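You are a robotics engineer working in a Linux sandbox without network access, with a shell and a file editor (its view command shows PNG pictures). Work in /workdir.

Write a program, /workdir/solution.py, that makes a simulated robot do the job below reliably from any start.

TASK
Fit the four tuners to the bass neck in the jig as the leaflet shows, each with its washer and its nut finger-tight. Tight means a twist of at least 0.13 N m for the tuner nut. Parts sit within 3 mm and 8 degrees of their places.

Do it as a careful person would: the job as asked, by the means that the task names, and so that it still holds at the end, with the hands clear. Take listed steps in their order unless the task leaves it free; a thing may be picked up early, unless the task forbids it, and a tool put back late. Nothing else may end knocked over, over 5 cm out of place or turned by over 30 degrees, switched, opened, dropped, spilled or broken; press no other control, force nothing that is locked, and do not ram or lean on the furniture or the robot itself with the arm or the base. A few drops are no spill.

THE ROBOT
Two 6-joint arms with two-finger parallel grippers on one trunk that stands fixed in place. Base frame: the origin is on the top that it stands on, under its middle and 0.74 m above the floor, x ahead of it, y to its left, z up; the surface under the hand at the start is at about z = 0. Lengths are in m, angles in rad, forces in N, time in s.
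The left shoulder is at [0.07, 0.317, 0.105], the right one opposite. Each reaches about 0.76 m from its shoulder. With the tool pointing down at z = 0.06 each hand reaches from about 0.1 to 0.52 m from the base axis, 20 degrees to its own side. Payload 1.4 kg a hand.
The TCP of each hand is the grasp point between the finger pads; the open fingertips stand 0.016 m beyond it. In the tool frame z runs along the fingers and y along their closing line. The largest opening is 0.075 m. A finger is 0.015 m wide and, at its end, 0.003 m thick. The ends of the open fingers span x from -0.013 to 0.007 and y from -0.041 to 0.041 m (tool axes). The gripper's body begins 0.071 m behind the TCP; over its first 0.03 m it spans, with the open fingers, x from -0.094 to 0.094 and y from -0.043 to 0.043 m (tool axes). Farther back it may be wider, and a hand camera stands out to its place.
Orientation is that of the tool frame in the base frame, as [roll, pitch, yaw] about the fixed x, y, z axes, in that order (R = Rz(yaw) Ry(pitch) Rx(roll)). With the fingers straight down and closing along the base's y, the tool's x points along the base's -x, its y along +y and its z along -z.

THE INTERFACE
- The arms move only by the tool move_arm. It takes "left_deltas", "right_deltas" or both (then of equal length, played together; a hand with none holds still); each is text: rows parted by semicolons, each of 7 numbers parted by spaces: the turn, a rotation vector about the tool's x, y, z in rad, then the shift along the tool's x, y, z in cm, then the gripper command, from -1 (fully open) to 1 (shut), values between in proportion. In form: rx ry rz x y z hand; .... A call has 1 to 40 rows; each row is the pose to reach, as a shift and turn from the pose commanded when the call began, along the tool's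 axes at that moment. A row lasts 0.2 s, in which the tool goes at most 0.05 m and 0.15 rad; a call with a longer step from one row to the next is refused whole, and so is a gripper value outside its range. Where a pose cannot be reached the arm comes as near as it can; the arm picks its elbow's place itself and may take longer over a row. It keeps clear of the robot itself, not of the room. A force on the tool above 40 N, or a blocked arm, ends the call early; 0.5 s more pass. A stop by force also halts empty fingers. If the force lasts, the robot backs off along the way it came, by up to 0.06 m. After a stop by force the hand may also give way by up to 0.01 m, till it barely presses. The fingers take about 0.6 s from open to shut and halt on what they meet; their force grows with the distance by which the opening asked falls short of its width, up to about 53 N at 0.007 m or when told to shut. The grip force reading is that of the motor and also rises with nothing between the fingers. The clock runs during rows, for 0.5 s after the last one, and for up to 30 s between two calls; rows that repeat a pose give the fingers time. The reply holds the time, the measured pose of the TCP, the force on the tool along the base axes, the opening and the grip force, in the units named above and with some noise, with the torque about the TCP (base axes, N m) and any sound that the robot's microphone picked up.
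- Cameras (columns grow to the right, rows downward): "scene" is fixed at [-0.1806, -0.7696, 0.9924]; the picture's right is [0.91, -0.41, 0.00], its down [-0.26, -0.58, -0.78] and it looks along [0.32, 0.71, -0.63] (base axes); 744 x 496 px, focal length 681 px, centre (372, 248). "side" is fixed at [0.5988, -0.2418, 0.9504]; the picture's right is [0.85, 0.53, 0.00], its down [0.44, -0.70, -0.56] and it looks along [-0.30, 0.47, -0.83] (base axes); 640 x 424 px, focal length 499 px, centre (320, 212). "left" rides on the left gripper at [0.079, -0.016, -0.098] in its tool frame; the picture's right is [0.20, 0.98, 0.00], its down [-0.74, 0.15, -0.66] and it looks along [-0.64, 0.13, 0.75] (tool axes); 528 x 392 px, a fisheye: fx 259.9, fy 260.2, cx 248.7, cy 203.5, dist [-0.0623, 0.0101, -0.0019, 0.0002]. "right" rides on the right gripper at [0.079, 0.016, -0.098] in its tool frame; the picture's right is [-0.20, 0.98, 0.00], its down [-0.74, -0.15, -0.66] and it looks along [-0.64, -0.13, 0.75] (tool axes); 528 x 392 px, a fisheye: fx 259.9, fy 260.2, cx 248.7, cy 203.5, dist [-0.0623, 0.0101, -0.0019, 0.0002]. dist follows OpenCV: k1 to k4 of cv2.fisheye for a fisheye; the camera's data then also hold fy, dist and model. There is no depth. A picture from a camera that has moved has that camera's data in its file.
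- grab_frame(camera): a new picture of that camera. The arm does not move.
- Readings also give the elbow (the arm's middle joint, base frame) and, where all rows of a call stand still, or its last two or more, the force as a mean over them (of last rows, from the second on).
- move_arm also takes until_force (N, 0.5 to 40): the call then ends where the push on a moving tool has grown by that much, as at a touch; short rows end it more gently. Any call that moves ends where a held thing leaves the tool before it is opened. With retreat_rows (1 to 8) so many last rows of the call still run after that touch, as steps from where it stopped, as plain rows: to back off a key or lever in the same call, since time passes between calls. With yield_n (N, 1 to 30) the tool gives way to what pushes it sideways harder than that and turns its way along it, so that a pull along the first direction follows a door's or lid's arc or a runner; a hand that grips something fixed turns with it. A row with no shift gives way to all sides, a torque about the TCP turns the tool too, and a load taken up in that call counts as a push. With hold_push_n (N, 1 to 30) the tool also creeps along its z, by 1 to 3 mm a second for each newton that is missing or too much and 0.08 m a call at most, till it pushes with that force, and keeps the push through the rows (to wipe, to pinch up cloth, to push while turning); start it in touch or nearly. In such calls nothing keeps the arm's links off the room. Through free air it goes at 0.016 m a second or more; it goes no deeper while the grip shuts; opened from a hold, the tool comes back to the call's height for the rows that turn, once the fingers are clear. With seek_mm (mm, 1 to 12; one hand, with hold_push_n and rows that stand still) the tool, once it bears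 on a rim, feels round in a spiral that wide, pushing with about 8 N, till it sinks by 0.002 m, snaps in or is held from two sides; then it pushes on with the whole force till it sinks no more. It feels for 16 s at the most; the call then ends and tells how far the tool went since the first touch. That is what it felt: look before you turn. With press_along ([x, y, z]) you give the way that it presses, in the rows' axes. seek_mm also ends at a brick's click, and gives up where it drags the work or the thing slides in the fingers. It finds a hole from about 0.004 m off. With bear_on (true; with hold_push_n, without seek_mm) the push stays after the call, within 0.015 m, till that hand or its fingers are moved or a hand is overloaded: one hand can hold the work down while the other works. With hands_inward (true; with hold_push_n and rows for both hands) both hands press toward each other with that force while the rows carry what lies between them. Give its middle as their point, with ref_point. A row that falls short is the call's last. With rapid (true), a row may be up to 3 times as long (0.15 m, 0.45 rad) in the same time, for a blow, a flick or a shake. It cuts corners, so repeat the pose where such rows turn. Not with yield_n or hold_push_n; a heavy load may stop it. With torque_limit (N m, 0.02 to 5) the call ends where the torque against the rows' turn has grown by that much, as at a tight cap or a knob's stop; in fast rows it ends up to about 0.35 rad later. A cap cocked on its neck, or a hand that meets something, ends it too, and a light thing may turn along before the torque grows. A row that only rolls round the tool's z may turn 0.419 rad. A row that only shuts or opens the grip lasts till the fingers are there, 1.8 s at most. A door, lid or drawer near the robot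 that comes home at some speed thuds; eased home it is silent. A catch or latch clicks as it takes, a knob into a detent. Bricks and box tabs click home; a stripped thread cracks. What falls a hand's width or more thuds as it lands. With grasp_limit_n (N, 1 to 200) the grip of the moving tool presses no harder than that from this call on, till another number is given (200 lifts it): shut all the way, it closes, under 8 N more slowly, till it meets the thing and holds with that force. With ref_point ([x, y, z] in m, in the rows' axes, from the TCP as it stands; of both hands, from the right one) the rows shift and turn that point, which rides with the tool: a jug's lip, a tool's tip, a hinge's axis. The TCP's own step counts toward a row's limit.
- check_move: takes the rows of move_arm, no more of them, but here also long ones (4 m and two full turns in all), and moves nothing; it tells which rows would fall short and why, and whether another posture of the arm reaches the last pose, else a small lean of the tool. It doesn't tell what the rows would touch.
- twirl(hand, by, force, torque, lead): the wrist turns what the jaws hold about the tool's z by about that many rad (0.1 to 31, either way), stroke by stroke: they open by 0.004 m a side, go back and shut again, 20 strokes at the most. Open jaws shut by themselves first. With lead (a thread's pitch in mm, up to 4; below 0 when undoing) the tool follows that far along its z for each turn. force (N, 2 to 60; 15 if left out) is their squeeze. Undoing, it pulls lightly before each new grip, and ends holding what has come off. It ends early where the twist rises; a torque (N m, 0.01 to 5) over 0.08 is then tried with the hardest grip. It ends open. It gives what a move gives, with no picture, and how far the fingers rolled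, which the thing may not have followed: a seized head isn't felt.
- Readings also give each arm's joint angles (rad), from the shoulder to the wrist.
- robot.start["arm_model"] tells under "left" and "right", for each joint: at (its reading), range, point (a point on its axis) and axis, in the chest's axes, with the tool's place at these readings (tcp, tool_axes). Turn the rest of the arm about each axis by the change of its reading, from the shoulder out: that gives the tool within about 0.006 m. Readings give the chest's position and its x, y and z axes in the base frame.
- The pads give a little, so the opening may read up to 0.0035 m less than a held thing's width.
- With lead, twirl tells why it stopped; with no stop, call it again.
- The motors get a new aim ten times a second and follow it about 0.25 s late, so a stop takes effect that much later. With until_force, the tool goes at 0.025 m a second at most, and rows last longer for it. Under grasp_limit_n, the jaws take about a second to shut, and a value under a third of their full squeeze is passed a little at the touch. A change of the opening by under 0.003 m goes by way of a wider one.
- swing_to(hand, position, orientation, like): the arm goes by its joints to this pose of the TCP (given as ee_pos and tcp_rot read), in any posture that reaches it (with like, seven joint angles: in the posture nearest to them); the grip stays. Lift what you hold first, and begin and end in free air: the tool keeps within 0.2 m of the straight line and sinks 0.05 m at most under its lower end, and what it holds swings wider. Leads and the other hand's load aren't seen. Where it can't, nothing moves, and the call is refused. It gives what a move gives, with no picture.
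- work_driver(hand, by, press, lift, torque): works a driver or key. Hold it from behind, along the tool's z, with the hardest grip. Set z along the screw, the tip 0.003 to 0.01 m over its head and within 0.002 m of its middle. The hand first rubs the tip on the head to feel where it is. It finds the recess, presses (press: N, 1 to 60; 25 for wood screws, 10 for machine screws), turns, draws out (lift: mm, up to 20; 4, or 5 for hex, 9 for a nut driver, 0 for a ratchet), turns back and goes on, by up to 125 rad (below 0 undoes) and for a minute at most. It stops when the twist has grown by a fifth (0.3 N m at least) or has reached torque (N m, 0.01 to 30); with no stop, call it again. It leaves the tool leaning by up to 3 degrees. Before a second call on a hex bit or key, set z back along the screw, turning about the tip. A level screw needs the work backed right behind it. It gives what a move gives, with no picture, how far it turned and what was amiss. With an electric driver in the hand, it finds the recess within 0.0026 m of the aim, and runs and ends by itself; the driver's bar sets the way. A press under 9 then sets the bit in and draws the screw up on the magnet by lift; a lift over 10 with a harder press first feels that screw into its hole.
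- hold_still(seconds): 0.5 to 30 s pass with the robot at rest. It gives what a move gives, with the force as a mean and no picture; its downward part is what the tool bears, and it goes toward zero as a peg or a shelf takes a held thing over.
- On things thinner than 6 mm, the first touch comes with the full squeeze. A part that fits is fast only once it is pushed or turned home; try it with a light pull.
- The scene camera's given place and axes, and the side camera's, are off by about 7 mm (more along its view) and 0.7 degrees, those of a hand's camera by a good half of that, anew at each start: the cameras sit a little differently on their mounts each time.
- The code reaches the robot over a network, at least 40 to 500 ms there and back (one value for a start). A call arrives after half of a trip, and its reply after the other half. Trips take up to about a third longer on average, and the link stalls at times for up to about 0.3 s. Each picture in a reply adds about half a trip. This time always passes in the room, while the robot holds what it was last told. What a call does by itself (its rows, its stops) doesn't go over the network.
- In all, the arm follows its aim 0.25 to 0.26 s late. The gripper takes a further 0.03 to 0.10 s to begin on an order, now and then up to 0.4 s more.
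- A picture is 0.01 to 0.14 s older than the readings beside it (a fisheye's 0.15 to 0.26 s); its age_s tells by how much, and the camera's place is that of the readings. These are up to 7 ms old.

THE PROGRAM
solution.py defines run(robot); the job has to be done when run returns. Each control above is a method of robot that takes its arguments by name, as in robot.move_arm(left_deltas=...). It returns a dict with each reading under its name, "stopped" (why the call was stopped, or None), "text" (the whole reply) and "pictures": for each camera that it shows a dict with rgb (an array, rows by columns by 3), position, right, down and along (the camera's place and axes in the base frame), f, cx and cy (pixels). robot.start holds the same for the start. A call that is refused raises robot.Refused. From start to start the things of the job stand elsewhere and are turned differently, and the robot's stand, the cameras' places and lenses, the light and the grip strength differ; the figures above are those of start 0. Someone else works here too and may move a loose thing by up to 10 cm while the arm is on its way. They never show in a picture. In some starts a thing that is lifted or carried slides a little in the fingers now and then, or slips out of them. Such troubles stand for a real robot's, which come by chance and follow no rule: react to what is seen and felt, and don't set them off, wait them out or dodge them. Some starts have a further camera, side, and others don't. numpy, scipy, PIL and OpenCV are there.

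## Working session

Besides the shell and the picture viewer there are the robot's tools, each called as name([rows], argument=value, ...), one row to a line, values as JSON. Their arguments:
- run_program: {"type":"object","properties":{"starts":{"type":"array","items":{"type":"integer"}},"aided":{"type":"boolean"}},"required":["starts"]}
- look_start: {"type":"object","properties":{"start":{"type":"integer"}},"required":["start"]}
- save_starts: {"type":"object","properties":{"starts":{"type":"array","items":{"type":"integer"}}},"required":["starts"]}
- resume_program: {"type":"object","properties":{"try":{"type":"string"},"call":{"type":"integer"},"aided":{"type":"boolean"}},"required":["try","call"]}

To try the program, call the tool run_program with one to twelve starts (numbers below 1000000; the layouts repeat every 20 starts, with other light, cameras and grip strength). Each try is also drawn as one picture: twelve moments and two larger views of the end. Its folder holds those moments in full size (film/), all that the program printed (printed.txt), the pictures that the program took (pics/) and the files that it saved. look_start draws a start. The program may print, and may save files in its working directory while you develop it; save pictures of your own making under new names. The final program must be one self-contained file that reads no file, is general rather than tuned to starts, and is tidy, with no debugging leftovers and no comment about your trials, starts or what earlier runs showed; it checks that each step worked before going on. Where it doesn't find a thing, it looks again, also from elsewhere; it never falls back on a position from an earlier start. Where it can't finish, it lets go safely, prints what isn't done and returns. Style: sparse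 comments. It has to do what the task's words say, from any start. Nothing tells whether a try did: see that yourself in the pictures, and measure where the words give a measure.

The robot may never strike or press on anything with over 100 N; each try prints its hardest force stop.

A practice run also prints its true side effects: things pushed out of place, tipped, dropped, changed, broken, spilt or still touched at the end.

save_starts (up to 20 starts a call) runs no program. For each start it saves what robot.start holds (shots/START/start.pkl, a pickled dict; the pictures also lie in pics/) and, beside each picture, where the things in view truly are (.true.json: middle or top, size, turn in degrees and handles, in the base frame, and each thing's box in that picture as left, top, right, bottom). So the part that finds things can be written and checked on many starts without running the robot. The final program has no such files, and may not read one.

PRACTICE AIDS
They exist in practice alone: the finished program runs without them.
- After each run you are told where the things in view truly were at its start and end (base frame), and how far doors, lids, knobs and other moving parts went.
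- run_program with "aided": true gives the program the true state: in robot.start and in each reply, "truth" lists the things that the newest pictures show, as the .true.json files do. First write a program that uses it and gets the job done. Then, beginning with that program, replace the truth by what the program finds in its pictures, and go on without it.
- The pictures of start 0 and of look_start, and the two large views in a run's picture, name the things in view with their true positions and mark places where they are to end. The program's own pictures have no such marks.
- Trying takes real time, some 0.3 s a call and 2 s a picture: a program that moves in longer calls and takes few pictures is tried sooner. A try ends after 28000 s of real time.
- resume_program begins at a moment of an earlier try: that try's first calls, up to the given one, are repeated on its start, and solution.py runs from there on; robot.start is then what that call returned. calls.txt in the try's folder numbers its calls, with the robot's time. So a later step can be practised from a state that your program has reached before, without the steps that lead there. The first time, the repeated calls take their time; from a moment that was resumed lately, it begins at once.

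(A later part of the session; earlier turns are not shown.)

```bash
cd /workdir && ls && wc -l src/*
```

```text
Q.pkl
__pycache__
ba.py
ba0.pkl
ba1.pkl
ba2.py
build.py
cam.py
core.py
dev.py
dims.pkl
edges.py
err.py
err2.py
err3.py
fake.py
fing.py
kin.py
mkviews.py
models.py
pics
rp.py
runs
sheet.py
shots
solution.py
src
start0
t1.py
t2.py
t3.py
tap.py
tmp
v
views.pkl
viz.py
  161 src/a_geo.py
  270 src/b_view.py
  137 src/b_wparts.py
  106 src/c_estimate.py
  158 src/d_arm.py
  173 src/e_bench.py
  209 src/f_hands.py
   54 src/g_job.py
 1268 total
```

```bash
cd /workdir && cat src/a_geo.py src/c_estimate.py src/d_arm.py
```

```text
"""Fits the four tuners to the bass neck in the jig, each with its washer and nut."""
import copy

import cv2
import numpy as np
from scipy.spatial.transform import Rotation

MM = 1e-3
DEG = np.pi / 180


def log(*words): pass  # log
def mark(job, what): pass  # log
def mm(twist): return twist * np.repeat([1000, 57.3], 3)  # log


class Trouble(Exception):
    """A step that did not work out."""


# ---------------------------------------------------------------- geometry

def frame(p=(0, 0, 0), turn=(0, 0, 0)):
    T = np.eye(4)
    T[:3, :3] = cv2.Rodrigues(np.array(turn, float))[0]
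    T[:3, 3] = p
    return T


def flat(x, y, z=0., yaw=0.):
    return frame((x, y, z), (0, 0, yaw))


def raised(T, dz):
    return flat(0, 0, dz) @ T


def inv(T):
    return np.linalg.inv(T)


def at(T, points):
    return np.asarray(points, float) @ T[:3, :3].T + T[:3, 3]


def nudged(T, twist):
    """T shifted, and turned about its own origin, along the base axes."""
    N = frame(turn=twist[3:]) @ T
    N[:3, 3] = T[:3, 3] + twist[:3]
    return N


def gap(A, B):
    """The twist that nudges B onto A."""
    R = A[:3, :3] @ B[:3, :3].T
    return np.r_[A[:3, 3] - B[:3, 3], Rotation.from_matrix(R).as_rotvec()]


def yaw_of(T):
    return np.arctan2(T[1, 0], T[0, 0])


def tilt_of(T):
    return np.arccos(min(1., abs(T[2, 2])))


def wrap(a, period=2 * np.pi):
    return (a + period / 2) % period - period / 2


def norm(v):
    return np.linalg.norm(v, axis=-1)


def apart(A, B):
    return norm(A[:2, 3] - B[:2, 3])


def ring(r, n, z=0., phase=0.):
    a = phase + np.arange(n) * 2 * np.pi / n
    return np.c_[r * np.cos(a), r * np.sin(a), np.full(n, z)]


def box(x0, x1, y0, y1):
    return np.array([(x0, y0), (x1, y0), (x1, y1), (x0, y1)])


def prism(corners, z0, z1):
    return np.array([(x, y, z) for z in (z0, z1) for x, y in corners])


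FLIP = np.diag([-1., 1, -1, 1])


def down(p, heading=0., pitch=0.):
    """Tool pose with the fingers down; the hand camera looks along the heading."""
    return flat(*p, heading) @ frame(turn=(0, -pitch, 0)) @ FLIP


# ---------------------------------------------------------------- arm model

UPPER, FORE, WRIST = .264, np.array([.245, 0, .06]), .074
TCP = np.array([.044, 0, .1663])
LOW = np.array([-2.583, -1.536, .45, -1.536, .035, -2.059])
HIGH = np.array([3.019, 2.059, 3.054, 1.536, 3.107, 2.059])


def root(side):
    return np.array([.06, -.3 * side, .105])


def forward(side, q, stretch=(0, 0)):
    a, b = q[1], q[1] + q[2] - np.pi / 2
    T = flat(*root(side), side * q[0]) @ flat(.02, 0)
    T = T @ frame((UPPER + stretch[0]) * np.array([np.sin(a), 0, np.cos(a)]), (0, b, 0))
    T = T @ frame(FORE + [stretch[1], 0, 0], (0, q[3] - np.pi / 2, 0))
    T = T @ frame((0, 0, -WRIST), (side * (np.pi / 2 - q[4]), 0, 0))
    return T @ flat(0, 0, 0, -side * q[5]) @ FLIP @ frame(TCP)


def backward(side, T):
    w = at(T, -TCP) - root(side)
    yaw = np.arctan2(w[1], w[0])
    M = flat(0, 0, 0, -yaw) @ T @ FLIP
    pitch, lean, roll = np.arctan2(M[0, 2], M[2, 2]), -np.arcsin(M[1, 2]), np.arctan2(M[1, 0], M[1, 1])
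    r, z = norm(w[:2]) - .02 + WRIST * np.sin(pitch), w[2] + WRIST * np.cos(pitch)
    fore = norm(FORE)
    bend = np.arccos(np.clip((r * r + z * z - UPPER ** 2 - fore ** 2) / (2 * UPPER * fore), -1, 1))
    q1 = np.arctan2(r, z) - np.arctan2(fore * np.sin(bend), UPPER + fore * np.cos(bend))
    q2 = bend + np.arctan2(FORE[2], FORE[0])
    return np.array([side * yaw, q1, q2, pitch + np.pi - q1 - q2, np.pi / 2 - side * lean, -side * roll])


def room(q):
    """How far the joints are from their nearest stop."""
    return min((q - LOW).min(), (HIGH - q).min())


# What the readings leave out: camera mount, arm base, joint zeros, sag, backlash, link lengths, drift.
MOUNT, BASE, ZERO, SAG, LASH, STRETCH, DRIFT = (slice(a, b) for a, b in zip(
    (0, 6, 12, 18, 21, 22, 24), (6, 12, 18, 21, 22, 24, 30)))
SPREAD = np.r_[4, 2.5, 4, 5, 5, 5, 4, 4, 3, 14, 14, 10, 5, 8, 5, 50, 50, 60, 10, 12, 12, .6, 2.5, 2.5,
               1, .8, .8, .8, .8, .8] * MM


def true_tool(side, q, strain, error):
    a, b = q[1], q[1] + q[2] - np.pi / 2
    c = b + q[3] - np.pi / 2
    elbow, fore = UPPER * np.sin(a), FORE[0] * np.cos(b) + FORE[2] * np.sin(b)
    wrist = -WRIST * np.sin(c)
    hand = -TCP[2] * np.sin(c) - TCP[0] * np.cos(c) * np.cos(q[5])
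    lash = np.array([3.4 * MM + error[LASH][0], 0, 0, 0, .8 * MM, .8 * MM])
    q = q + error[ZERO] + error[DRIFT] - lash * np.tanh(strain / .004) - .04 * strain
    q[1:4] += (.03 + error[SAG]) * [elbow + (fore + wrist) * 2 / 3, fore + wrist, wrist + hand]
    foot = frame(root(side))
    return nudged(foot, error[BASE]) @ inv(foot) @ forward(side, q, error[STRETCH])


def camera_mount(side):
    turn = (-.5152, -.6324, 1.6896) if side > 0 else (-.5998, -.4875, 1.3036)
    return frame((.0786, .0163 * side, -.0978), turn)
# ---------------------------------------------------------------- where hands and large things truly are

class Landmark:
    def __init__(self, slots):
        self.slots, self.origin, self.shape = slots, None, None


class Estimate:
    """Kalman filter over both arms' errors and the poses of the neck and the peg board.

    The jig stays where it was first seen; the robot's stand takes up that first error.
    """

    def __init__(self):
        self.x = np.zeros(78)
        self.cov = np.diag(np.r_[SPREAD, SPREAD, np.full(18, MM)] ** 2)
        stand = np.zeros((78, 3))
        for first, side in ((6, 1), (36, -1)):
            stand[[first, first + 1, first + 5]] = [[.012, 0, .01 * side], [0, .012, .006], [0, 0, .03]]
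        self.cov += stand @ stand.T
        self.random = np.random.default_rng(0)
        self.marks = {name: Landmark(slice(60 + 6 * i, 66 + 6 * i)) for i, name in enumerate(('jig', 'neck', 'board'))}

    def pose(self, name):
        mark = self.marks[name]
        return nudged(mark.origin, self.x[mark.slots])

    def place(self, name, T, shape, spread=(.006, .006, 1e-5, 1e-5, 1e-5, .04)):
        mark = self.marks[name]
        mark.origin, mark.shape = T, shape
        self.x[mark.slots] = self.cov[mark.slots] = self.cov[:, mark.slots] = 0
        self.cov[mark.slots, mark.slots] = np.diag(np.square(spread))

    def moved(self, arm, travel):
        keep = np.exp(-travel / .05)
        i = np.arange(78)[arm.slots][DRIFT]
        self.x[i] *= keep
        self.cov[i] *= keep[:, None]
        self.cov[:, i] *= keep
        self.cov[i, i] += (1 - keep ** 2) * SPREAD[DRIFT] ** 2

    def update(self, arm, view, fingers=False, seed=None):
        """Fits the camera to the edges in view and returns the names of the things that agreed with it.

        `seed` is where the jig seems to be, if that is far from where it is.
        """
        before, info = self.x.copy(), np.linalg.inv(self.cov)
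        frames = arm.frames(before[arm.slots])
        nearby = [arm.frames(before[arm.slots] + step) for step in np.eye(30) * 1e-6]
        d_tool, d_camera = (np.array([gap(near[k], frames[k]) for near in nearby]).T * 1e6 for k in (0, 1))
        shapes = {name: mark.shape for name, mark in self.marks.items() if mark.shape is not None}
        if fingers:
            shapes = {'fingers': finger_shape(arm.width)}

        def compare(name, reach, pairs=None):
            tool, view.T = arm.frames(self.x[arm.slots])
            T, shape = tool if fingers else self.pose(name), shapes[name]
            X, normal, hit, weight = pairs or view.edges(shape[(shape[:, 12] != FINE) | (reach < 4)], T, reach, not fingers)
            miss, slope = view.misses(X, normal, hit)
            J = np.zeros((len(X), 78))
            J[:, arm.slots] = -levers(X, slope, view.T) @ d_camera
            if fingers:
                J[:, arm.slots] += levers(X, slope, T) @ d_tool
            else:
                J[:, self.marks[name].slots] = levers(X, slope, T)
            return miss, J, weight

        def descend(start, reaches):
            self.x = start.copy()
            for turn in range(12):
                A, b, agreement = info.copy(), info @ (before - self.x), {}
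                for name, reach in reaches.items():
                    reach = max(2.5, reach * .8 ** turn)
                    miss, J, weight = compare(name, reach)
                    w = trust(miss, weight, reach)
                    A, b, agreement[name] = A + J.T @ (J * w[:, None]), b - J.T @ (w * miss), share(miss, weight)
                self.x += np.linalg.solve(A, b)
                if max(reaches.values()) * .8 ** turn < 1.6:
                    break
            worst, support = min(agreement, key=agreement.get), sum(map(np.prod, agreement.values()))
            if agreement[worst][0] > .5:
                enough = fingers or support > 6 * max(reaches.values()) - 12
                return (support, self.x, A, set(reaches)) if enough else nothing
            rest = {name: reach for name, reach in reaches.items() if name != worst}
            return descend(start, rest) if rest else nothing

        best = nothing = (0, before, info, set())
        reaches, view.T, start = {}, frames[1], before
        if seed is not None:
            corners = np.repeat(prism(JIG_HEAD, 0, 16) * MM, 2, 0)
            pairs = at(self.pose('jig'), corners), np.tile(np.eye(2), (8, 1)), view.project(at(seed, corners)), None
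            miss, J, _ = compare('jig', 0, pairs)
            self.x = start = before - np.linalg.solve(info + J.T @ J / 9, J.T @ miss / 9)
        for name in shapes:
            J = compare(name, 2)[1]
            if len(J) > 8:
                reaches[name] = np.clip(3.5 * np.sqrt(np.median(((J @ self.cov) * J).sum(1))), 3, 18 if fingers else 12)
        for attempt in range(12 if reaches else 0):
            offset = 2 * self.random.multivariate_normal(np.zeros(78), self.cov, method='cholesky') if attempt else 0
            best = max(best, descend(start + offset, reaches), key=lambda result: result[0])
            if len(best[3]) == len(reaches) or (best[3] and max(reaches.values()) < 4):
                break
        self.x, self.cov = best[1], np.linalg.inv(best[2])
        view.T = arm.frames(self.x[arm.slots])[1]
        view.missed = set(reaches) - best[3]
        return best[3]
# ---------------------------------------------------------------- moving an arm

FRICTION = np.array([5, 10, 8, 6, 5, 6.5]) * MM
STIFFNESS = np.array([80, 80, 80, 10, 10, 10.])
SHAKE = np.array([5, 10, -10, 9, 3, 8]) * MM
OPEN, SPARE, TIP = .075, .012, np.array([0, 0, .016])


class Stopped(Trouble):
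    """The robot ended a move early."""


def paced(side, way, pace):
    """Rows of joint aims along the waypoints, easing in and out."""
    dense = np.vstack([np.linspace(a, b, 8, endpoint=False) for a, b in zip(way, way[1:])] + [way[-1]])
    poses = [forward(side, q) for q in dense]
    steps = np.array([gap(B, A) for A, B in zip(poses, poses[1:])])
    clock = np.r_[0, np.cumsum(np.maximum(norm(steps[:, :3]) / .04, norm(steps[:, 3:]) / .13) + 1e-9)] / pace
    n = int(clock[-1]) + 3
    speed = np.minimum(np.minimum(np.arange(1, n + 1), np.arange(n, 0, -1)), 2.5)
    times = np.cumsum(speed) / speed.sum() * clock[-1]
    return list(np.array([np.interp(times, clock, joint) for joint in dense.T]).T)


class Arm:
    def __init__(self, job, name):
        self.job, self.name = job, name
        self.side = 1 if name == 'right' else -1
        self.slots = slice(0, 30) if name == 'right' else slice(30, 60)
        self.q = None
        self.note(job.robot.start)
        self.aim, self.opening, self.home = self.q.copy(), OPEN, self.reading[:3, 3] - root(self.side)
        self.droop = np.array([0, 2, 1.5, 0, 0, 0]) * MM
        self.offsets = []
        self.part = self.hold = None

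    def note(self, reply):
        self.reading = frame(reply[self.name + '_ee_pos'],
                             Rotation.from_euler('xyz', reply[self.name + '_tcp_rot']).as_rotvec())
        q, self.q = self.q, backward(self.side, self.reading)
        if q is not None:
            self.job.estimate.moved(self, np.maximum(abs(self.q - q) - .002, 0))
        self.width = reply[self.name + '_width']
        self.force = np.array(reply.get(self.name + '_mean force', reply[self.name + '_force']))

    def frames(self, error):
        tool = true_tool(self.side, self.q, self.aim - self.q, error)
        return tool, tool @ frame(error[:3], error[3:6]) @ camera_mount(self.side)

    @property
    def tool(self):
        return self.frames(self.job.estimate.x[self.slots])[0]

    @property
    def foot(self):
        return root(self.side) + self.job.estimate.x[self.slots][BASE][:3]

    def reach(self, points):
        return norm((points - self.foot)[..., :2])

    def joints(self, T):
        """The joint readings at which the tool truly stands at T."""
        aim = T
        for _ in range(3):
            true = true_tool(self.side, backward(self.side, aim), np.zeros(6), self.job.estimate.x[self.slots])
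            aim = nudged(aim, gap(T, true))
        return backward(self.side, aim)

    def leaned(self, T, margin=.05):
        """T, leaned outward as far as the wrist needs."""
        out = T[:3, 3] - self.foot
        axis = np.array([out[1], -out[0], 0]) / norm(out[:2])
        for lean in np.arange(0, 1, .04):
            leaning = nudged(T, np.r_[0, 0, 0, axis * lean])
            if room(self.joints(leaning)) > margin:
                return leaning
        raise Trouble('a place is out of reach')

    def outward(self, p):
        return np.arctan2(*(p - self.foot)[1::-1])

    def give(self, q, force):
        """How far the aim must lead the joints for the tool to push with this force."""
        T = forward(self.side, q)
        rates = np.array([forward(self.side, q + step)[:3, 3] - T[:3, 3] for step in np.eye(6) * 1e-6]) * 1e6
        return rates @ force / STIFFNESS

    def play(self, path, **options):
        for first in range(0, len(path), 40):
            rows, base = path[first:first + 40], inv(forward(self.side, self.aim))
            steps = [gap(base @ forward(self.side, q), np.eye(4)) for q in rows]
            text = ';'.join(' '.join(f'{x:.5f}' for x in (*s[3:], *100 * s[:3], 1 - 2 * self.opening / OPEN))
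                            for s in steps)
            reply = self.job.call('move_arm', **{self.name + '_deltas': text}, **options)
            self.aim = rows[-1]
            if reply['stopped'] or 'out of reach' in reply['text']:
                self.aim = self.q.copy()
                log(reply['text'])
                raise Stopped(f"the {self.name} arm stopped: {reply['stopped'] or 'out of reach'}")
        return reply

    def anchor(self):
        """Makes the robot's aim known again, after a call that has moved it."""
        T = forward(self.side, self.aim)
        self.job.call('swing_to', hand=self.name, position=T[:3, 3].tolist(),
                      orientation=Rotation.from_matrix(T[:3, :3]).as_euler('xyz').tolist())

    def grip(self, opening):
        self.opening = opening
        self.play([self.aim])

    def follow(self, *legs, pace=1.):
        """Goes through the poses of each leg; the aims lead the joints by their friction."""
        q, path = self.q, [self.aim]
        for poses in legs:
            way = [q] + [self.joints(T) for T in poses]
            if abs(way[-1] - q).max() > .002:
                lead = FRICTION * np.tanh((way[-1] - way[-2]) / .004)
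                path += paced(self.side, path[-1:] + [q + lead - self.droop for q in way[1:]], pace)
            q = way[-1]
        self.play(path[1:] + path[-1:])

    def straight(self, T, start=None):
        start = self.tool if start is None else start
        twist = gap(T, start)
        n = int(norm(twist[:3]) / .015) + 1
        return [nudged(start, twist * (i + 1) / n) for i in range(n)]

    def line(self, T, pace=.4):
        self.follow(self.straight(T), pace=pace)

    def miss(self, T, point=TIP):
        return at(self.tool, point) - at(T, point)

    def shake(self, aim, size=1., rows=12):
        """A fading tremble about an aim, which frees the joints from their friction."""
        tremble = [aim + SHAKE * size * s * (-1) ** i for i, s in enumerate(np.linspace(2, .3, rows))]
        self.play(paced(self.side, [self.aim, aim], .4)[1:-1] + tremble + [aim] * 2)

    def settle(self, T, within=.0007, point=TIP):
        for _ in range(3):
            goal = self.joints(T)
            self.shake(goal - self.droop)
            self.droop += .4 * np.clip(self.q - goal, -.01, .01)
            log(' settle', self.miss(T, point) / MM, self.droop / MM)
            if norm(self.miss(T, point) * [1, 1, .6]) < within:
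                break

    def take(self, picture):
        view = View(picture)
        seen = view.T @ inv(camera_mount(self.side))
        self.offsets.append(self.reading[:3, 3] - seen[:3, 3])
        self.q = backward(self.side, frame(np.median(self.offsets, 0)) @ seen)
        view.T = self.frames(self.job.estimate.x[self.slots])[1]
        return view

    def solids(self):
        return [at(self.tool, solid) for solid in hand_solids(self.width)]
```

```bash
cd /workdir && cat src/b_view.py src/b_wparts.py
```

```text
# ---------------------------------------------------------------- pictures

TABLE, BRIGHT, DARK, METAL = range(4)
FINE = .5  # the weight of repeating edges, which count only once the fit is close
ALWAYS, NEAR, FAR, RIM = (-1, 1), (.12, 1), (-1, -.03), (-.09, .09)


def ramp(x, a, b):
    return np.clip((x - a) / (b - a), 0, 1)


def sample(image, uv):
    flatter = uv.astype(np.float32).reshape(len(uv), -1, 2)
    out = cv2.remap(image, flatter[..., 0], flatter[..., 1], cv2.INTER_LINEAR)
    return out.reshape(uv.shape[:-1] + image.shape[2:])


class View:
    """A picture with its camera; colours are taken relative to the table's green."""

    def __init__(self, picture):
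        self.T = frame(picture['position'])
        self.T[:3, :3] = Rotation.from_matrix(np.c_[picture['right'], picture['down'], picture['along']]).as_matrix()
        self.focal = np.array([picture['f'], picture.get('fy', picture['f'])])
        self.centre = np.array([picture['cx'], picture['cy']])
        self.dist = picture.get('dist') if picture.get('model') == 'fisheye' else None
        rgb = cv2.GaussianBlur(picture['rgb'].astype(np.float32), (0, 0), .7)
        log = np.log(rgb + 4)
        green = (log[..., 1] - log[..., 0] > .12) & (log[..., 1] - log[..., 2] > .05) & (rgb[..., 1] > 35)
        log -= np.median(log[green], 0) if green.sum() > 500 else np.log([105, 130, 100])
        self.light, self.red, self.blue = log.mean(2), log[..., 0] - log[..., 1], log[..., 2] - log[..., 1]
        self.table = ramp(self.red, .2, .08) * ramp(self.light, -1.5, -1.1)
        self.wood = ramp(self.blue, -.02, -.1) * ramp(self.red, .1, .25)
        self.metal = (ramp(self.red, .05, .22) * ramp(self.red, .62, .48) * ramp(self.blue, -.12, .04)
                      * ramp(self.light, -.9, -.5))
        self.brown = self.wood * ramp(self.red, .48, .56) * ramp(self.light, .1, -.1)
        self.pale = self.wood * ramp(self.red, .58, .5) * ramp(self.light, -.5, -.2)
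        self.rose = ramp(self.red, .4, .5) * ramp(self.blue, -.14, -.06)
        self.layers = np.dstack([rgb, self.light]), np.dstack([self.red, self.metal])
        self.clear = np.ones(self.light.shape, np.uint8)
        if self.dist is not None:
            self.clear = cv2.circle(0 * self.clear, tuple(map(int, self.centre)), int(1.03 * self.focal[0]), 1, -1)

    @property
    def eye(self):
        return self.T[:3, 3]

    def project(self, points):
        X = (points - self.eye) @ self.T[:3, :3]
        if self.dist is None:
            return X[..., :2] / np.maximum(X[..., 2:], 1e-3) * self.focal + self.centre
        r = norm(X[..., :2]) + 1e-12
        t = np.minimum(np.arctan2(r, X[..., 2]), 1.6)
        scale = t * np.polyval([*self.dist[::-1], 1], t * t) / r
        return X[..., :2] * scale[..., None] * self.focal + self.centre

    def sees(self, points):
        return sample(self.clear, self.project(points)) > 0

    def hide(self, points, margin=2):
        """Marks the outline of a convex solid as being in the way."""
        pairs = (points[:, None] + points[None]).reshape(-1, 3) / 2
        hull = cv2.convexHull(self.project(pairs).round().astype(np.int32))
        cv2.fillConvexPoly(self.clear, hull, 0)
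        cv2.polylines(self.clear, [hull], True, 0, 2 * margin + 1)

    def without(self, solids):
        view = copy.copy(self)
        view.clear = self.clear.copy()
        for solid in solids:
            if (self.eye[2] - solid[:, 2]).min() > .01:
                view.hide(solid)
        return view

    def edges(self, shape, T, reach, masked=True):
        """Finds the shape's edges within `reach` pixels: points, normals, pixels (far off if none), weights."""
        X, along, out = at(T, shape[:, :3]), shape[:, 3:6] @ T[:3, :3].T, shape[:, 6:9] @ T[:3, :3].T
        ray = self.eye - X
        facing = (out * ray).sum(1) / norm(ray)
        uv = self.project(X)
        size = np.array(self.clear.shape[::-1])
        keep = ((facing >= shape[:, 10]) & (facing <= shape[:, 11]) & (norm(ray) < .42) & (ray[:, 2] > .3 * norm(ray))
                & (uv > 4).all(1) & (uv < size - 5).all(1))
        if masked:
            keep &= sample(self.clear, uv) > 0
        if not keep.any():
            return X[:0], uv[:0], uv[:0], facing[:0]
        X, uv, kind = X[keep], uv[keep], shape[keep, 9:10]
        tangent = self.project(X + along[keep] * 1e-4) - uv
        tangent /= norm(tangent)[:, None] + 1e-12
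        normal = tangent[:, ::-1] * [1, -1]
        normal *= np.sign(((self.project(X + out[keep] * 1e-4) - uv) * normal).sum(1))[:, None]
        s = np.arange(-reach - 2.5, reach + 2.51, .5)
        line = uv[:, None] + s[:, None] * normal[:, None]
        profile = np.dstack([sum(sample(layer, line + k * tangent[:, None]) for k in (-.8, 0, .8)) / 3
                             for layer in self.layers])
        step, s = profile[:, :-8] - profile[:, 8:], s[4:-4]
        likeness = np.clip(np.select([kind == TABLE, kind == BRIGHT, kind == DARK],
                                     [step[..., 4] / .25 * (profile[:, 8:, 4] < .12), step[..., 3] / .5,
                                      -step[..., 3] / .5], step[..., 5] / .7), 0, 1)
        colour = step[..., :3] / (norm(step[..., :3])[..., None] + 1e-6)
        slope = np.maximum(((profile[:, 3:-5, :3] - profile[:, 5:-3, :3]) * colour).sum(2), 0)
        peak = (slope[:, 1:-1] >= slope[:, :-2]) & (slope[:, 1:-1] > slope[:, 2:])
        merit = peak * (likeness * np.sqrt(slope) * np.exp(-.8 * (s / reach) ** 2))[:, 1:-1]
        i, j = np.arange(len(X)), merit.argmax(1) + 1
        a, b, c = slope[i, j - 1], slope[i, j], slope[i, j + 1]
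        hit = uv + (s[j] + np.clip((a - c) / np.minimum(a - 2 * b + c, -1e-6), -1, 1) / 4)[:, None] * normal
        found = (merit.max(1) > 0) & (b > 3) & (likeness[i, j] > .35) & (sample(self.clear, hit) >= masked)
        return X, normal, np.where(found[:, None], hit, uv + 99 * normal), shape[keep, 12] * (.5 + likeness[i, j] / 2)

    def misses(self, X, normal, hit):
        """Pixels by which points miss their edges, and how that changes as the points move."""
        uv = self.project(X + np.r_[np.zeros((1, 3)), np.eye(3) * 1e-5][:, None])
        return ((uv[0] - hit) * normal).sum(1), ((uv[1:] - uv[0]) * normal).sum(2).T * 1e5

    def plan(self, layer, area, z, cell):
        """The layer as seen from above on the level z; rows run along x. Also where it is known."""
        x, y = np.meshgrid(np.arange(area[0], area[1], cell), np.arange(area[2], area[3], cell), indexing='ij')
        X = np.dstack([x, y, np.full_like(x, z)])
        uv = self.project(X)
        known = (sample(self.clear, uv) > 0) & (self.eye[2] - z > .4 * norm(X - self.eye))
        return sample(layer.astype(np.float32), uv), known


def levers(X, slope, T):
    return np.c_[slope, np.cross(X - T[:3, 3], slope)]


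def trust(miss, weight, reach):
    scale = max(.15 * reach, .4)
    return .3 * weight * (abs(miss) < 50) / (scale ** 2 + miss ** 2)


def share(miss, weight):
    """The share of the edge points that agree, and how many there are."""
    return weight @ (abs(miss) < 1) / max(weight.sum(), 1), weight.sum()


def fit(views, shape, T, spread, reaches=(6, 4, 3, 2, 2)):
    """Moves a shape onto its edges. Returns its pose and the share of edge points that agree."""
    start, prior = T, np.diag(1 / np.square(spread))
    for reach in reaches:
        A, b, good, seen = prior.copy(), prior @ gap(start, T), 0, 0
        for view in views:
            X, normal, hit, weight = view.edges(shape, T, reach)
            miss, slope = view.misses(X, normal, hit)
            J, w = levers(X, slope, T), trust(miss, weight, 1.5 * reach)
            A, b = A + J.T @ (J * w[:, None]), b - J.T @ (w * miss)
            good, seen = good + np.prod(share(miss, weight)), seen + weight.sum()
        T = nudged(T, np.linalg.solve(A, b))
    return T, good / max(seen, 8)


# ---------------------------------------------------------------- shapes (mm)
# One row an edge point: place, tangent, outward way, kind, the facings that show it, weight.

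def edge(a, b, n, kind, facing=ALWAYS, out=None, weight=1., trim=.1):
    a, b = np.array(a, float), np.array(b, float)
    t = (b - a) / norm(b - a)
    s = trim + (1 - 2 * trim) * (np.arange(n) + .5) / n
    rest = np.r_[t, (t[1], -t[0], 0) if out is None else out, kind, facing, weight]
    return np.c_[(a + s[:, None] * (b - a)) * MM, np.tile(rest, (n, 1))]


def outline(corners, z, counts, kind, facing=ALWAYS, **more):
    ends = zip(corners, np.roll(corners, -1, 0), np.broadcast_to(counts, len(corners)))
    return np.vstack([edge([*a, z], [*b, z], n, kind, facing, **more) for a, b, n in ends if n])


def circle(x, y, z, r, n, kind, facing=ALWAYS, weight=1., inward=False):
    out = ring(1, n)
    return np.c_[(r * out + [x, y, z]) * MM, ring(1, n, 0, np.pi / 2), -out if inward else out,
                 np.tile(np.r_[kind, facing, weight], (n, 1))]


def finger_shape(width):
    w, rows = width / 2 / MM, []
    for s in (-1, 1):
        rows += [edge([6.5, s * (w + 3.25), 13], [6.4, s * (w + 6.1), -3], 10, DARK, out=[0, s, 0], trim=0),
                 edge([6.6, s * (w + 6.8), -10], [6.6, s * (w + 15.05), -30], 10, DARK, out=[0, s, 0], trim=0),
                 edge([-7, s * (w - .25), 13], [-37.5, s * (w + 1.5), -20], 14, DARK, out=[0, -s, 0], trim=0),
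                 edge([6.05, s * (w + 1.2), 16], [6.05, s * (w + 1.8), 16], 3, DARK, out=[.7, 0, .7], weight=2)]
    return np.vstack(rows)


def hand_solids(width):
    w = width / 2 / MM
    tip = np.r_[prism(box(-4, 6.5, w, w + 3), 16, 16), prism(box(-26, 6.5, w, w + 6.5), -8, -8)]
    shank = np.r_[tip[8:], prism(box(-68, 7, w, w + 27), -71, -54)]
    return [s * [MM, k * MM, MM] for s in (tip, shank) for k in (-1, 1)] + [prism(box(-94, 25, -60, 60), -90, -71) * MM]


# The jig and the neck share their origin: the middle between the four posts, y toward the heel.
JIG_TOP, POCKET_FLOOR, HEAD_TOP, WASHER_SEAT = .016, .012, .014, .015
JIG_HEAD, JIG_BAR, CRADLE = box(-48.6, 48.6, -73.7, 74.9), box(-20.3, 20.3, 74.9, 405), box(-42, 42, 403, 457)
BOARD = box(-38.2, 38.2, -80.7, 80.7)
HOLES = [(s * 24.3, v + s * 11.1) for v in (-29.3, 29.3) for s in (1, -1)]
PEGS = [(-19.1, v) for v in (-60, -20, 20, 60)]


def jig_shape(bare):
    rows = [outline(JIG_HEAD, 16, (14, 22, 0, 22), TABLE, FAR, trim=.04),
            outline(JIG_HEAD, 0, (14, 22, 0, 22), TABLE, NEAR, trim=.04, weight=.3)]
    for s in (-1, 1):
        for z, bar, facing, weight in ((16, 9.2, FAR, 1), (0, 0, NEAR, .3)):
            rows.append(edge([s * 24, 74.9, z], [s * 48.6, 74.9, z], 3, TABLE, facing, [0, 1, 0], weight))
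            if bare:
                rows.append(edge([s * 20.3, 85, bar], [s * 20.3, 385, bar], 40, TABLE, facing, [s, 0, 0], weight, 0))
        for v in (-29.35, 29.35) if bare else ():
            arrow = [(s * 38.6, v - s * 6.6), (s * 47.6, v), (s * 38.6, v + s * 6.6)]
            rows.append(outline(arrow, 16, (4, 4, 5), BRIGHT, trim=.15))
    return np.vstack(rows)


def neck_shape(holes):
    rows = [circle(x, y, 14, 7.25, 12, DARK) for x, y in HOLES if holes]
    rows.append(edge([-22, 458, 28.3], [22, 458, 28.3], 6, TABLE, FAR, [0, 1, 0]))
    frets = 102.2 + 539.7 * (1 - 2 ** (-np.arange(20) / 12))
    for s in (-1, 1):
        rows += [edge([s * 43.5, -45, 14], [s * 43.5, 55, 14], 12, TABLE, FAR, [s, 0, 0]),
                 edge([s * 20.4, 102.2, 28.3], [s * 27.6, 458, 28.3], 45, TABLE, FAR, [s, 0, 0], trim=.02)]
        rows += [edge([-20, v + s * 1.5, 28.8], [20, v + s * 1.5, 28.8], 4, BRIGHT, out=[0, s, 0], weight=FINE)
                 for v in frets[1:19]]
    rows += [circle(0, frets[k - 1:k + 1].mean(), 28.3, 2.75, 8, BRIGHT) for k in (3, 5, 7, 9, 15, 17)]
    return np.vstack(rows)


def board_shape():
    return np.r_[outline(BOARD, 7.7, (10, 20, 10, 20), TABLE, FAR, trim=.04),
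                 outline(BOARD, 0, (10, 20, 10, 20), TABLE, NEAR, trim=.04, weight=.3)]


# Colour patches by which the large things are first found: layer, corners, weight.
LOOKS = {
    'jig': [('brown', JIG_HEAD, 1.5), ('brown', box(-18, 18, 75, 400), 1),
            ('table', box(-68, -52, -90, 90), 1), ('table', box(52, 68, -90, 90), 1),
            ('table', box(-50, 50, -93, -77), 2), ('table', box(-45, -24, 80, 390), .5),
            ('table', box(24, 45, 80, 390), .5)],
    'neck': [('pale', [(-15, -68), (15, -68), (42, -45), (42, 58), (20, 95), (-20, 95), (-42, 58), (-42, -45)], 1),
             ('rose', [(-19, 105), (19, 105), (26, 456), (-26, 456)], 1),
             ('table', box(-65, -48, -80, 70), .7), ('table', box(-30, 30, -92, -74), 1.5),
             ('table', box(-50, -33, 95, 470), .5), ('table', box(-30, 30, 464, 484), 1.5)],
    'board': [('pale', box(-5, 37, -79, 79), 1), ('pale', box(-37, -5, -79, 79), .3),
              ('table', box(-54, -41, -90, 90), 1), ('table', box(41, 54, -90, 90), 1),
              ('table', box(-40, 40, -97, -84), 2), ('table', box(-40, 40, 84, 97), 2)]}
AREA = (.04, .64, -.42, .72)


def search(views, name, z, cell=.004):
    """The best place for a large thing's colour patches, and how well they fit there (1 at best)."""
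    maps = {}
    for layer in {patch[0] for patch in LOOKS[name]}:
        plans = [view.plan(getattr(view, layer), AREA, z, cell) for view in views]
        maps[layer] = sum((2 * seen - 1) * known for seen, known in plans) / np.maximum(sum(k for _, k in plans), 1)
    best = (None, -1)
    for yaw in np.arange(-30, 31, 2) * DEG:
        patches = [(layer, at(flat(0, 0, 0, yaw), prism(corners, 0, 0))[:, 1::-1] * MM / cell, weight)
                   for layer, corners, weight in LOOKS[name]]
        corners = np.vstack([patch[1] for patch in patches])
        low, high = np.floor(corners.min(0)).astype(int), np.ceil(corners.max(0)).astype(int)
        kernels = {layer: np.zeros((high - low + 1)[::-1], np.float32) for layer in maps}
        for layer, corners, weight in patches:
            cv2.fillConvexPoly(kernels[layer], cv2.convexHull((corners - low).round().astype(np.int32)), weight)
        score = sum(cv2.filter2D(maps[layer].astype(np.float32), -1, kernels[layer], anchor=tuple(map(int, -low)),
                                 borderType=cv2.BORDER_CONSTANT) for layer in maps)
        score /= sum(kernel.sum() for kernel in kernels.values())
        i, j = np.unravel_index(score.argmax(), score.shape)
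        if score[i, j] > best[1]:
            best = flat(AREA[0] + i * cell, AREA[2] + j * cell, 0, yaw), score[i, j]
    return best
# ---------------------------------------------------------------- the small parts (mm)
# A part's origin is the middle of its underside; a tuner's is under its post, with x along the key.

def upward(corners, z, hole=0., cell=3.5):
    """Points spread over a level face: place, normal, area."""
    corners = np.array(corners, np.float32)
    grid = np.mgrid[-60:60:cell, -60:60:cell].reshape(2, -1).T
    return np.array([(x * MM, y * MM, z * MM, 0, 0, 1, cell ** 2) for x, y in grid
                     if cv2.pointPolygonTest(corners, (x, y), True) > .8 and np.hypot(x, y) > hole])


def band(r, n, z, normal, area, phase=0.):
    return np.c_[ring(r, n, z, phase) * MM, np.broadcast_to(normal, (n, 3)), np.full(n, area / n)]


def polygon(r, n):
    return ring(r, n)[:, :2]


class Tuner:
    name, width, height, grip, leeway = 'tuner', .0135, .054, .021, .003
    turns = np.arange(0, 360, 10) * DEG
    housing = box(-12.2, 12.2, -16.8, 12.5)
    paddle = np.array([(32, -17.1), (44.3, -25), (53.1, -19), (53.1, -3), (44.3, 3), (32, -4.9)])
    solids = [prism(housing, 0, 11), prism(np.r_[paddle[1:5], [(12, -8.4), (12, -13.6)]], 2, 9.5),
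              prism(polygon(7.3, 8), 11, 54)]
    shape = np.r_[outline(housing, 10.5, 9, METAL, (-1, .05)),
                  outline(box(-11.8, 11.8, -16.4, 12.1), 10.5, 9, METAL, (.25, 1), weight=.4),
                  outline(paddle, 9.3, (5, 4, 5, 4, 5, 0), METAL, (-1, .05), trim=.15),
                  outline(paddle, 9.3, (5, 4, 5, 4, 5, 0), METAL, (.25, 1), trim=.15, weight=.4),
                  circle(0, 0, 53.4, 4.7, 12, METAL, (-1, 0))]
    faces = np.r_[upward(housing, 10.5, 8), upward(paddle, 9.3), upward(box(13, 32, -13.6, -8.4), 8)]
    gleam, guesses = 200, [[flat(0, 0, 0, yaw) @ flat(-.0425, .011) for yaw in np.arange(0, 360, 7.5) * DEG]]


class Washer:
    name, width, height, grip, leeway = 'washer', .025, .002, -.003, .0016
    turns = np.arange(0, 360, 10) * DEG
    solids = [prism(polygon(12.8, 12), 0, 2)]
    shape = np.r_[circle(0, 0, 2, 12.5, 28, METAL), circle(0, 0, 2, 7.7, 16, METAL, NEAR, .5, True)]
    faces = np.r_[band(9, 12, 2, (0, 0, 1), 135), band(11.3, 12, 2, (0, 0, 1), 165, .26)]
    gleam, guesses = 90, [[np.eye(4)]]


class Nut:
    name, width, height, grip, leeway = 'nut', .019, .007, .0012, .0016
    turns = np.arange(0, 360, 60) * DEG
    solids = [prism(polygon(11, 6), 0, 7)]
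    shape = np.r_[outline(polygon(10.9, 6), 7, 5, METAL, trim=.12), circle(0, 0, 7, 7.1, 18, METAL, inward=True)]
    faces = np.vstack([band(r, 6, z, (0, 0, z / 3.5 - 1), 40, phase * DEG)
                       for z in (0, 7) for r, phase in ((9.3, 0), (8.3, 15), (8.3, 30), (8.3, 45))]
                      + [band(9.9, 6, z, ring(1, 6, 0, 30 * DEG), 115, phase * DEG)
                         for z in (2, 5) for phase in (15, 45)])
    gleam, guesses = 40, [[flat(0, 0, 0, yaw) for yaw in np.arange(0, 60, 10) * DEG]] + [
        [flat(0, 0, .009, way * DEG) @ frame(turn=(0, tilt * DEG, 0)) @ flat(0, 0, -.0035, spin * DEG)
         for way in range(0, 360, 20) for spin in (0, 30)] for tilt in (30, 45, 60, 90)]


LYING, LEANING = (.003, .003, 1e-5, 1e-5, 1e-5, .1), (.002, .002, .001, .15, .15, .15)


class Part:
    def __init__(self, kind, T):
        self.kind, self.T, self.post = kind, T, None

    def solids(self):
        return [at(self.T, solid * MM) for solid in self.kind.solids]

    @property
    def middle(self):
        return at(self.T, (0, 0, self.kind.height / 2))

    @property
    def leans(self):
        return tilt_of(self.T) > .15


def shine(views, kind, poses):
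    """For each pose, the bright metal (mm2) that it explains less what it wrongly expects, and all it expects."""
    X = kind.faces[:, :3] @ poses[:, :3, :3].transpose(0, 2, 1) + poses[:, None, :3, 3]
    normal = kind.faces[:, 3:6] @ poses[:, :3, :3].transpose(0, 2, 1)
    gain = total = 0
    for view in views:
        ray = view.eye - poses[0, :3, 3]
        facing = normal @ ray / norm(ray)
        mirrors_sky = 2 * facing * normal[..., 2] - ray[2] / norm(ray) > 0
        uv = view.project(X)
        area = kind.faces[:, 6] * np.maximum(facing, 0) * mirrors_sky * sample(view.clear, uv)
        gain, total = gain + (area * (2 * sample(view.metal, uv) - 1)).sum(1), total + area.sum(1)
    return gain / len(views), total / len(views)


def nearest(views, p, count):
    views = [view for view in views if norm(view.eye - p) < .4 and view.eye[2] - p[2] > .55 * norm(view.eye - p)
             and view.sees(p + ring(.012, 8)).mean() > .8]
    return sorted(views, key=lambda view: norm(view.eye - p) ** 2 / (view.eye[2] - p[2]))[:count]


def glints(views, cell=.002):
    """Places where a patch of bright metal stands alone, the clearest first."""
    total = count = 0
    for view in views:
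        metal, known = (layer.astype(np.float32) for layer in view.plan(view.metal, AREA, .011, cell))
        inner, outer = (cv2.GaussianBlur(metal * known, (0, 0), r / cell) for r in (.007, .016))
        total, count = total + (inner - outer) * known, count + known
    mean = (total / np.maximum(count, 1)).astype(np.float32)
    i, j = np.nonzero((mean > .07) & (mean == cv2.dilate(mean, np.ones((9, 9)))))
    return np.c_[AREA[0] + i * cell, AREA[2] + j * cell, 0 * i + .011][np.argsort(-mean[i, j])]


def agrees(views, part, spread, reaches=(4, 3, 2, 2)):
    """Moves a part onto its edges. Returns the pose and how well edges and bright faces bear it out."""
    if part.kind is Tuner:
        views = [view.without([at(part.T, prism(polygon(6, 8), 11, 46) * MM)]) for view in views]
    T, agreement = fit(views, part.kind.shape, part.T, spread, reaches)
    gain, total = shine(views, part.kind, T[None])
    return T, agreement * (gain[0] > .3 * total[0] > 0)


def recognise(views, spot, kind, z, leaning=False):
    """The part of this kind that best explains a glint, lying on the level z; None if none does."""
    best, found = 0, None
    for guesses in kind.guesses[:None if leaning else 1]:
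        poses = flat(*spot[:2], z) @ np.array(guesses)
        for step, reach in ((.003, .009), (.001, .002)):
            shifts = np.mgrid[-reach:reach + 1e-6:step, -reach:reach + 1e-6:step].reshape(2, -1).T
            poses = np.repeat(poses, len(shifts), 0)
            poses[:, :2, 3] += np.tile(shifts, (len(poses) // len(shifts), 1))
            gain = shine(views, kind, poses)[0]
            poses = poses[np.argsort(-gain)[:12]]
        if gain.max() > kind.gleam:
            part = Part(kind, poses[0])
            part.T, agreement = agrees(views, part, LEANING if part.leans else LYING)
            part.merit = gain.max() * (.2 + agreement)
            if agreement > (.15 if part.leans else .5) and part.merit > best:
                best, found = part.merit, part
    return found
```

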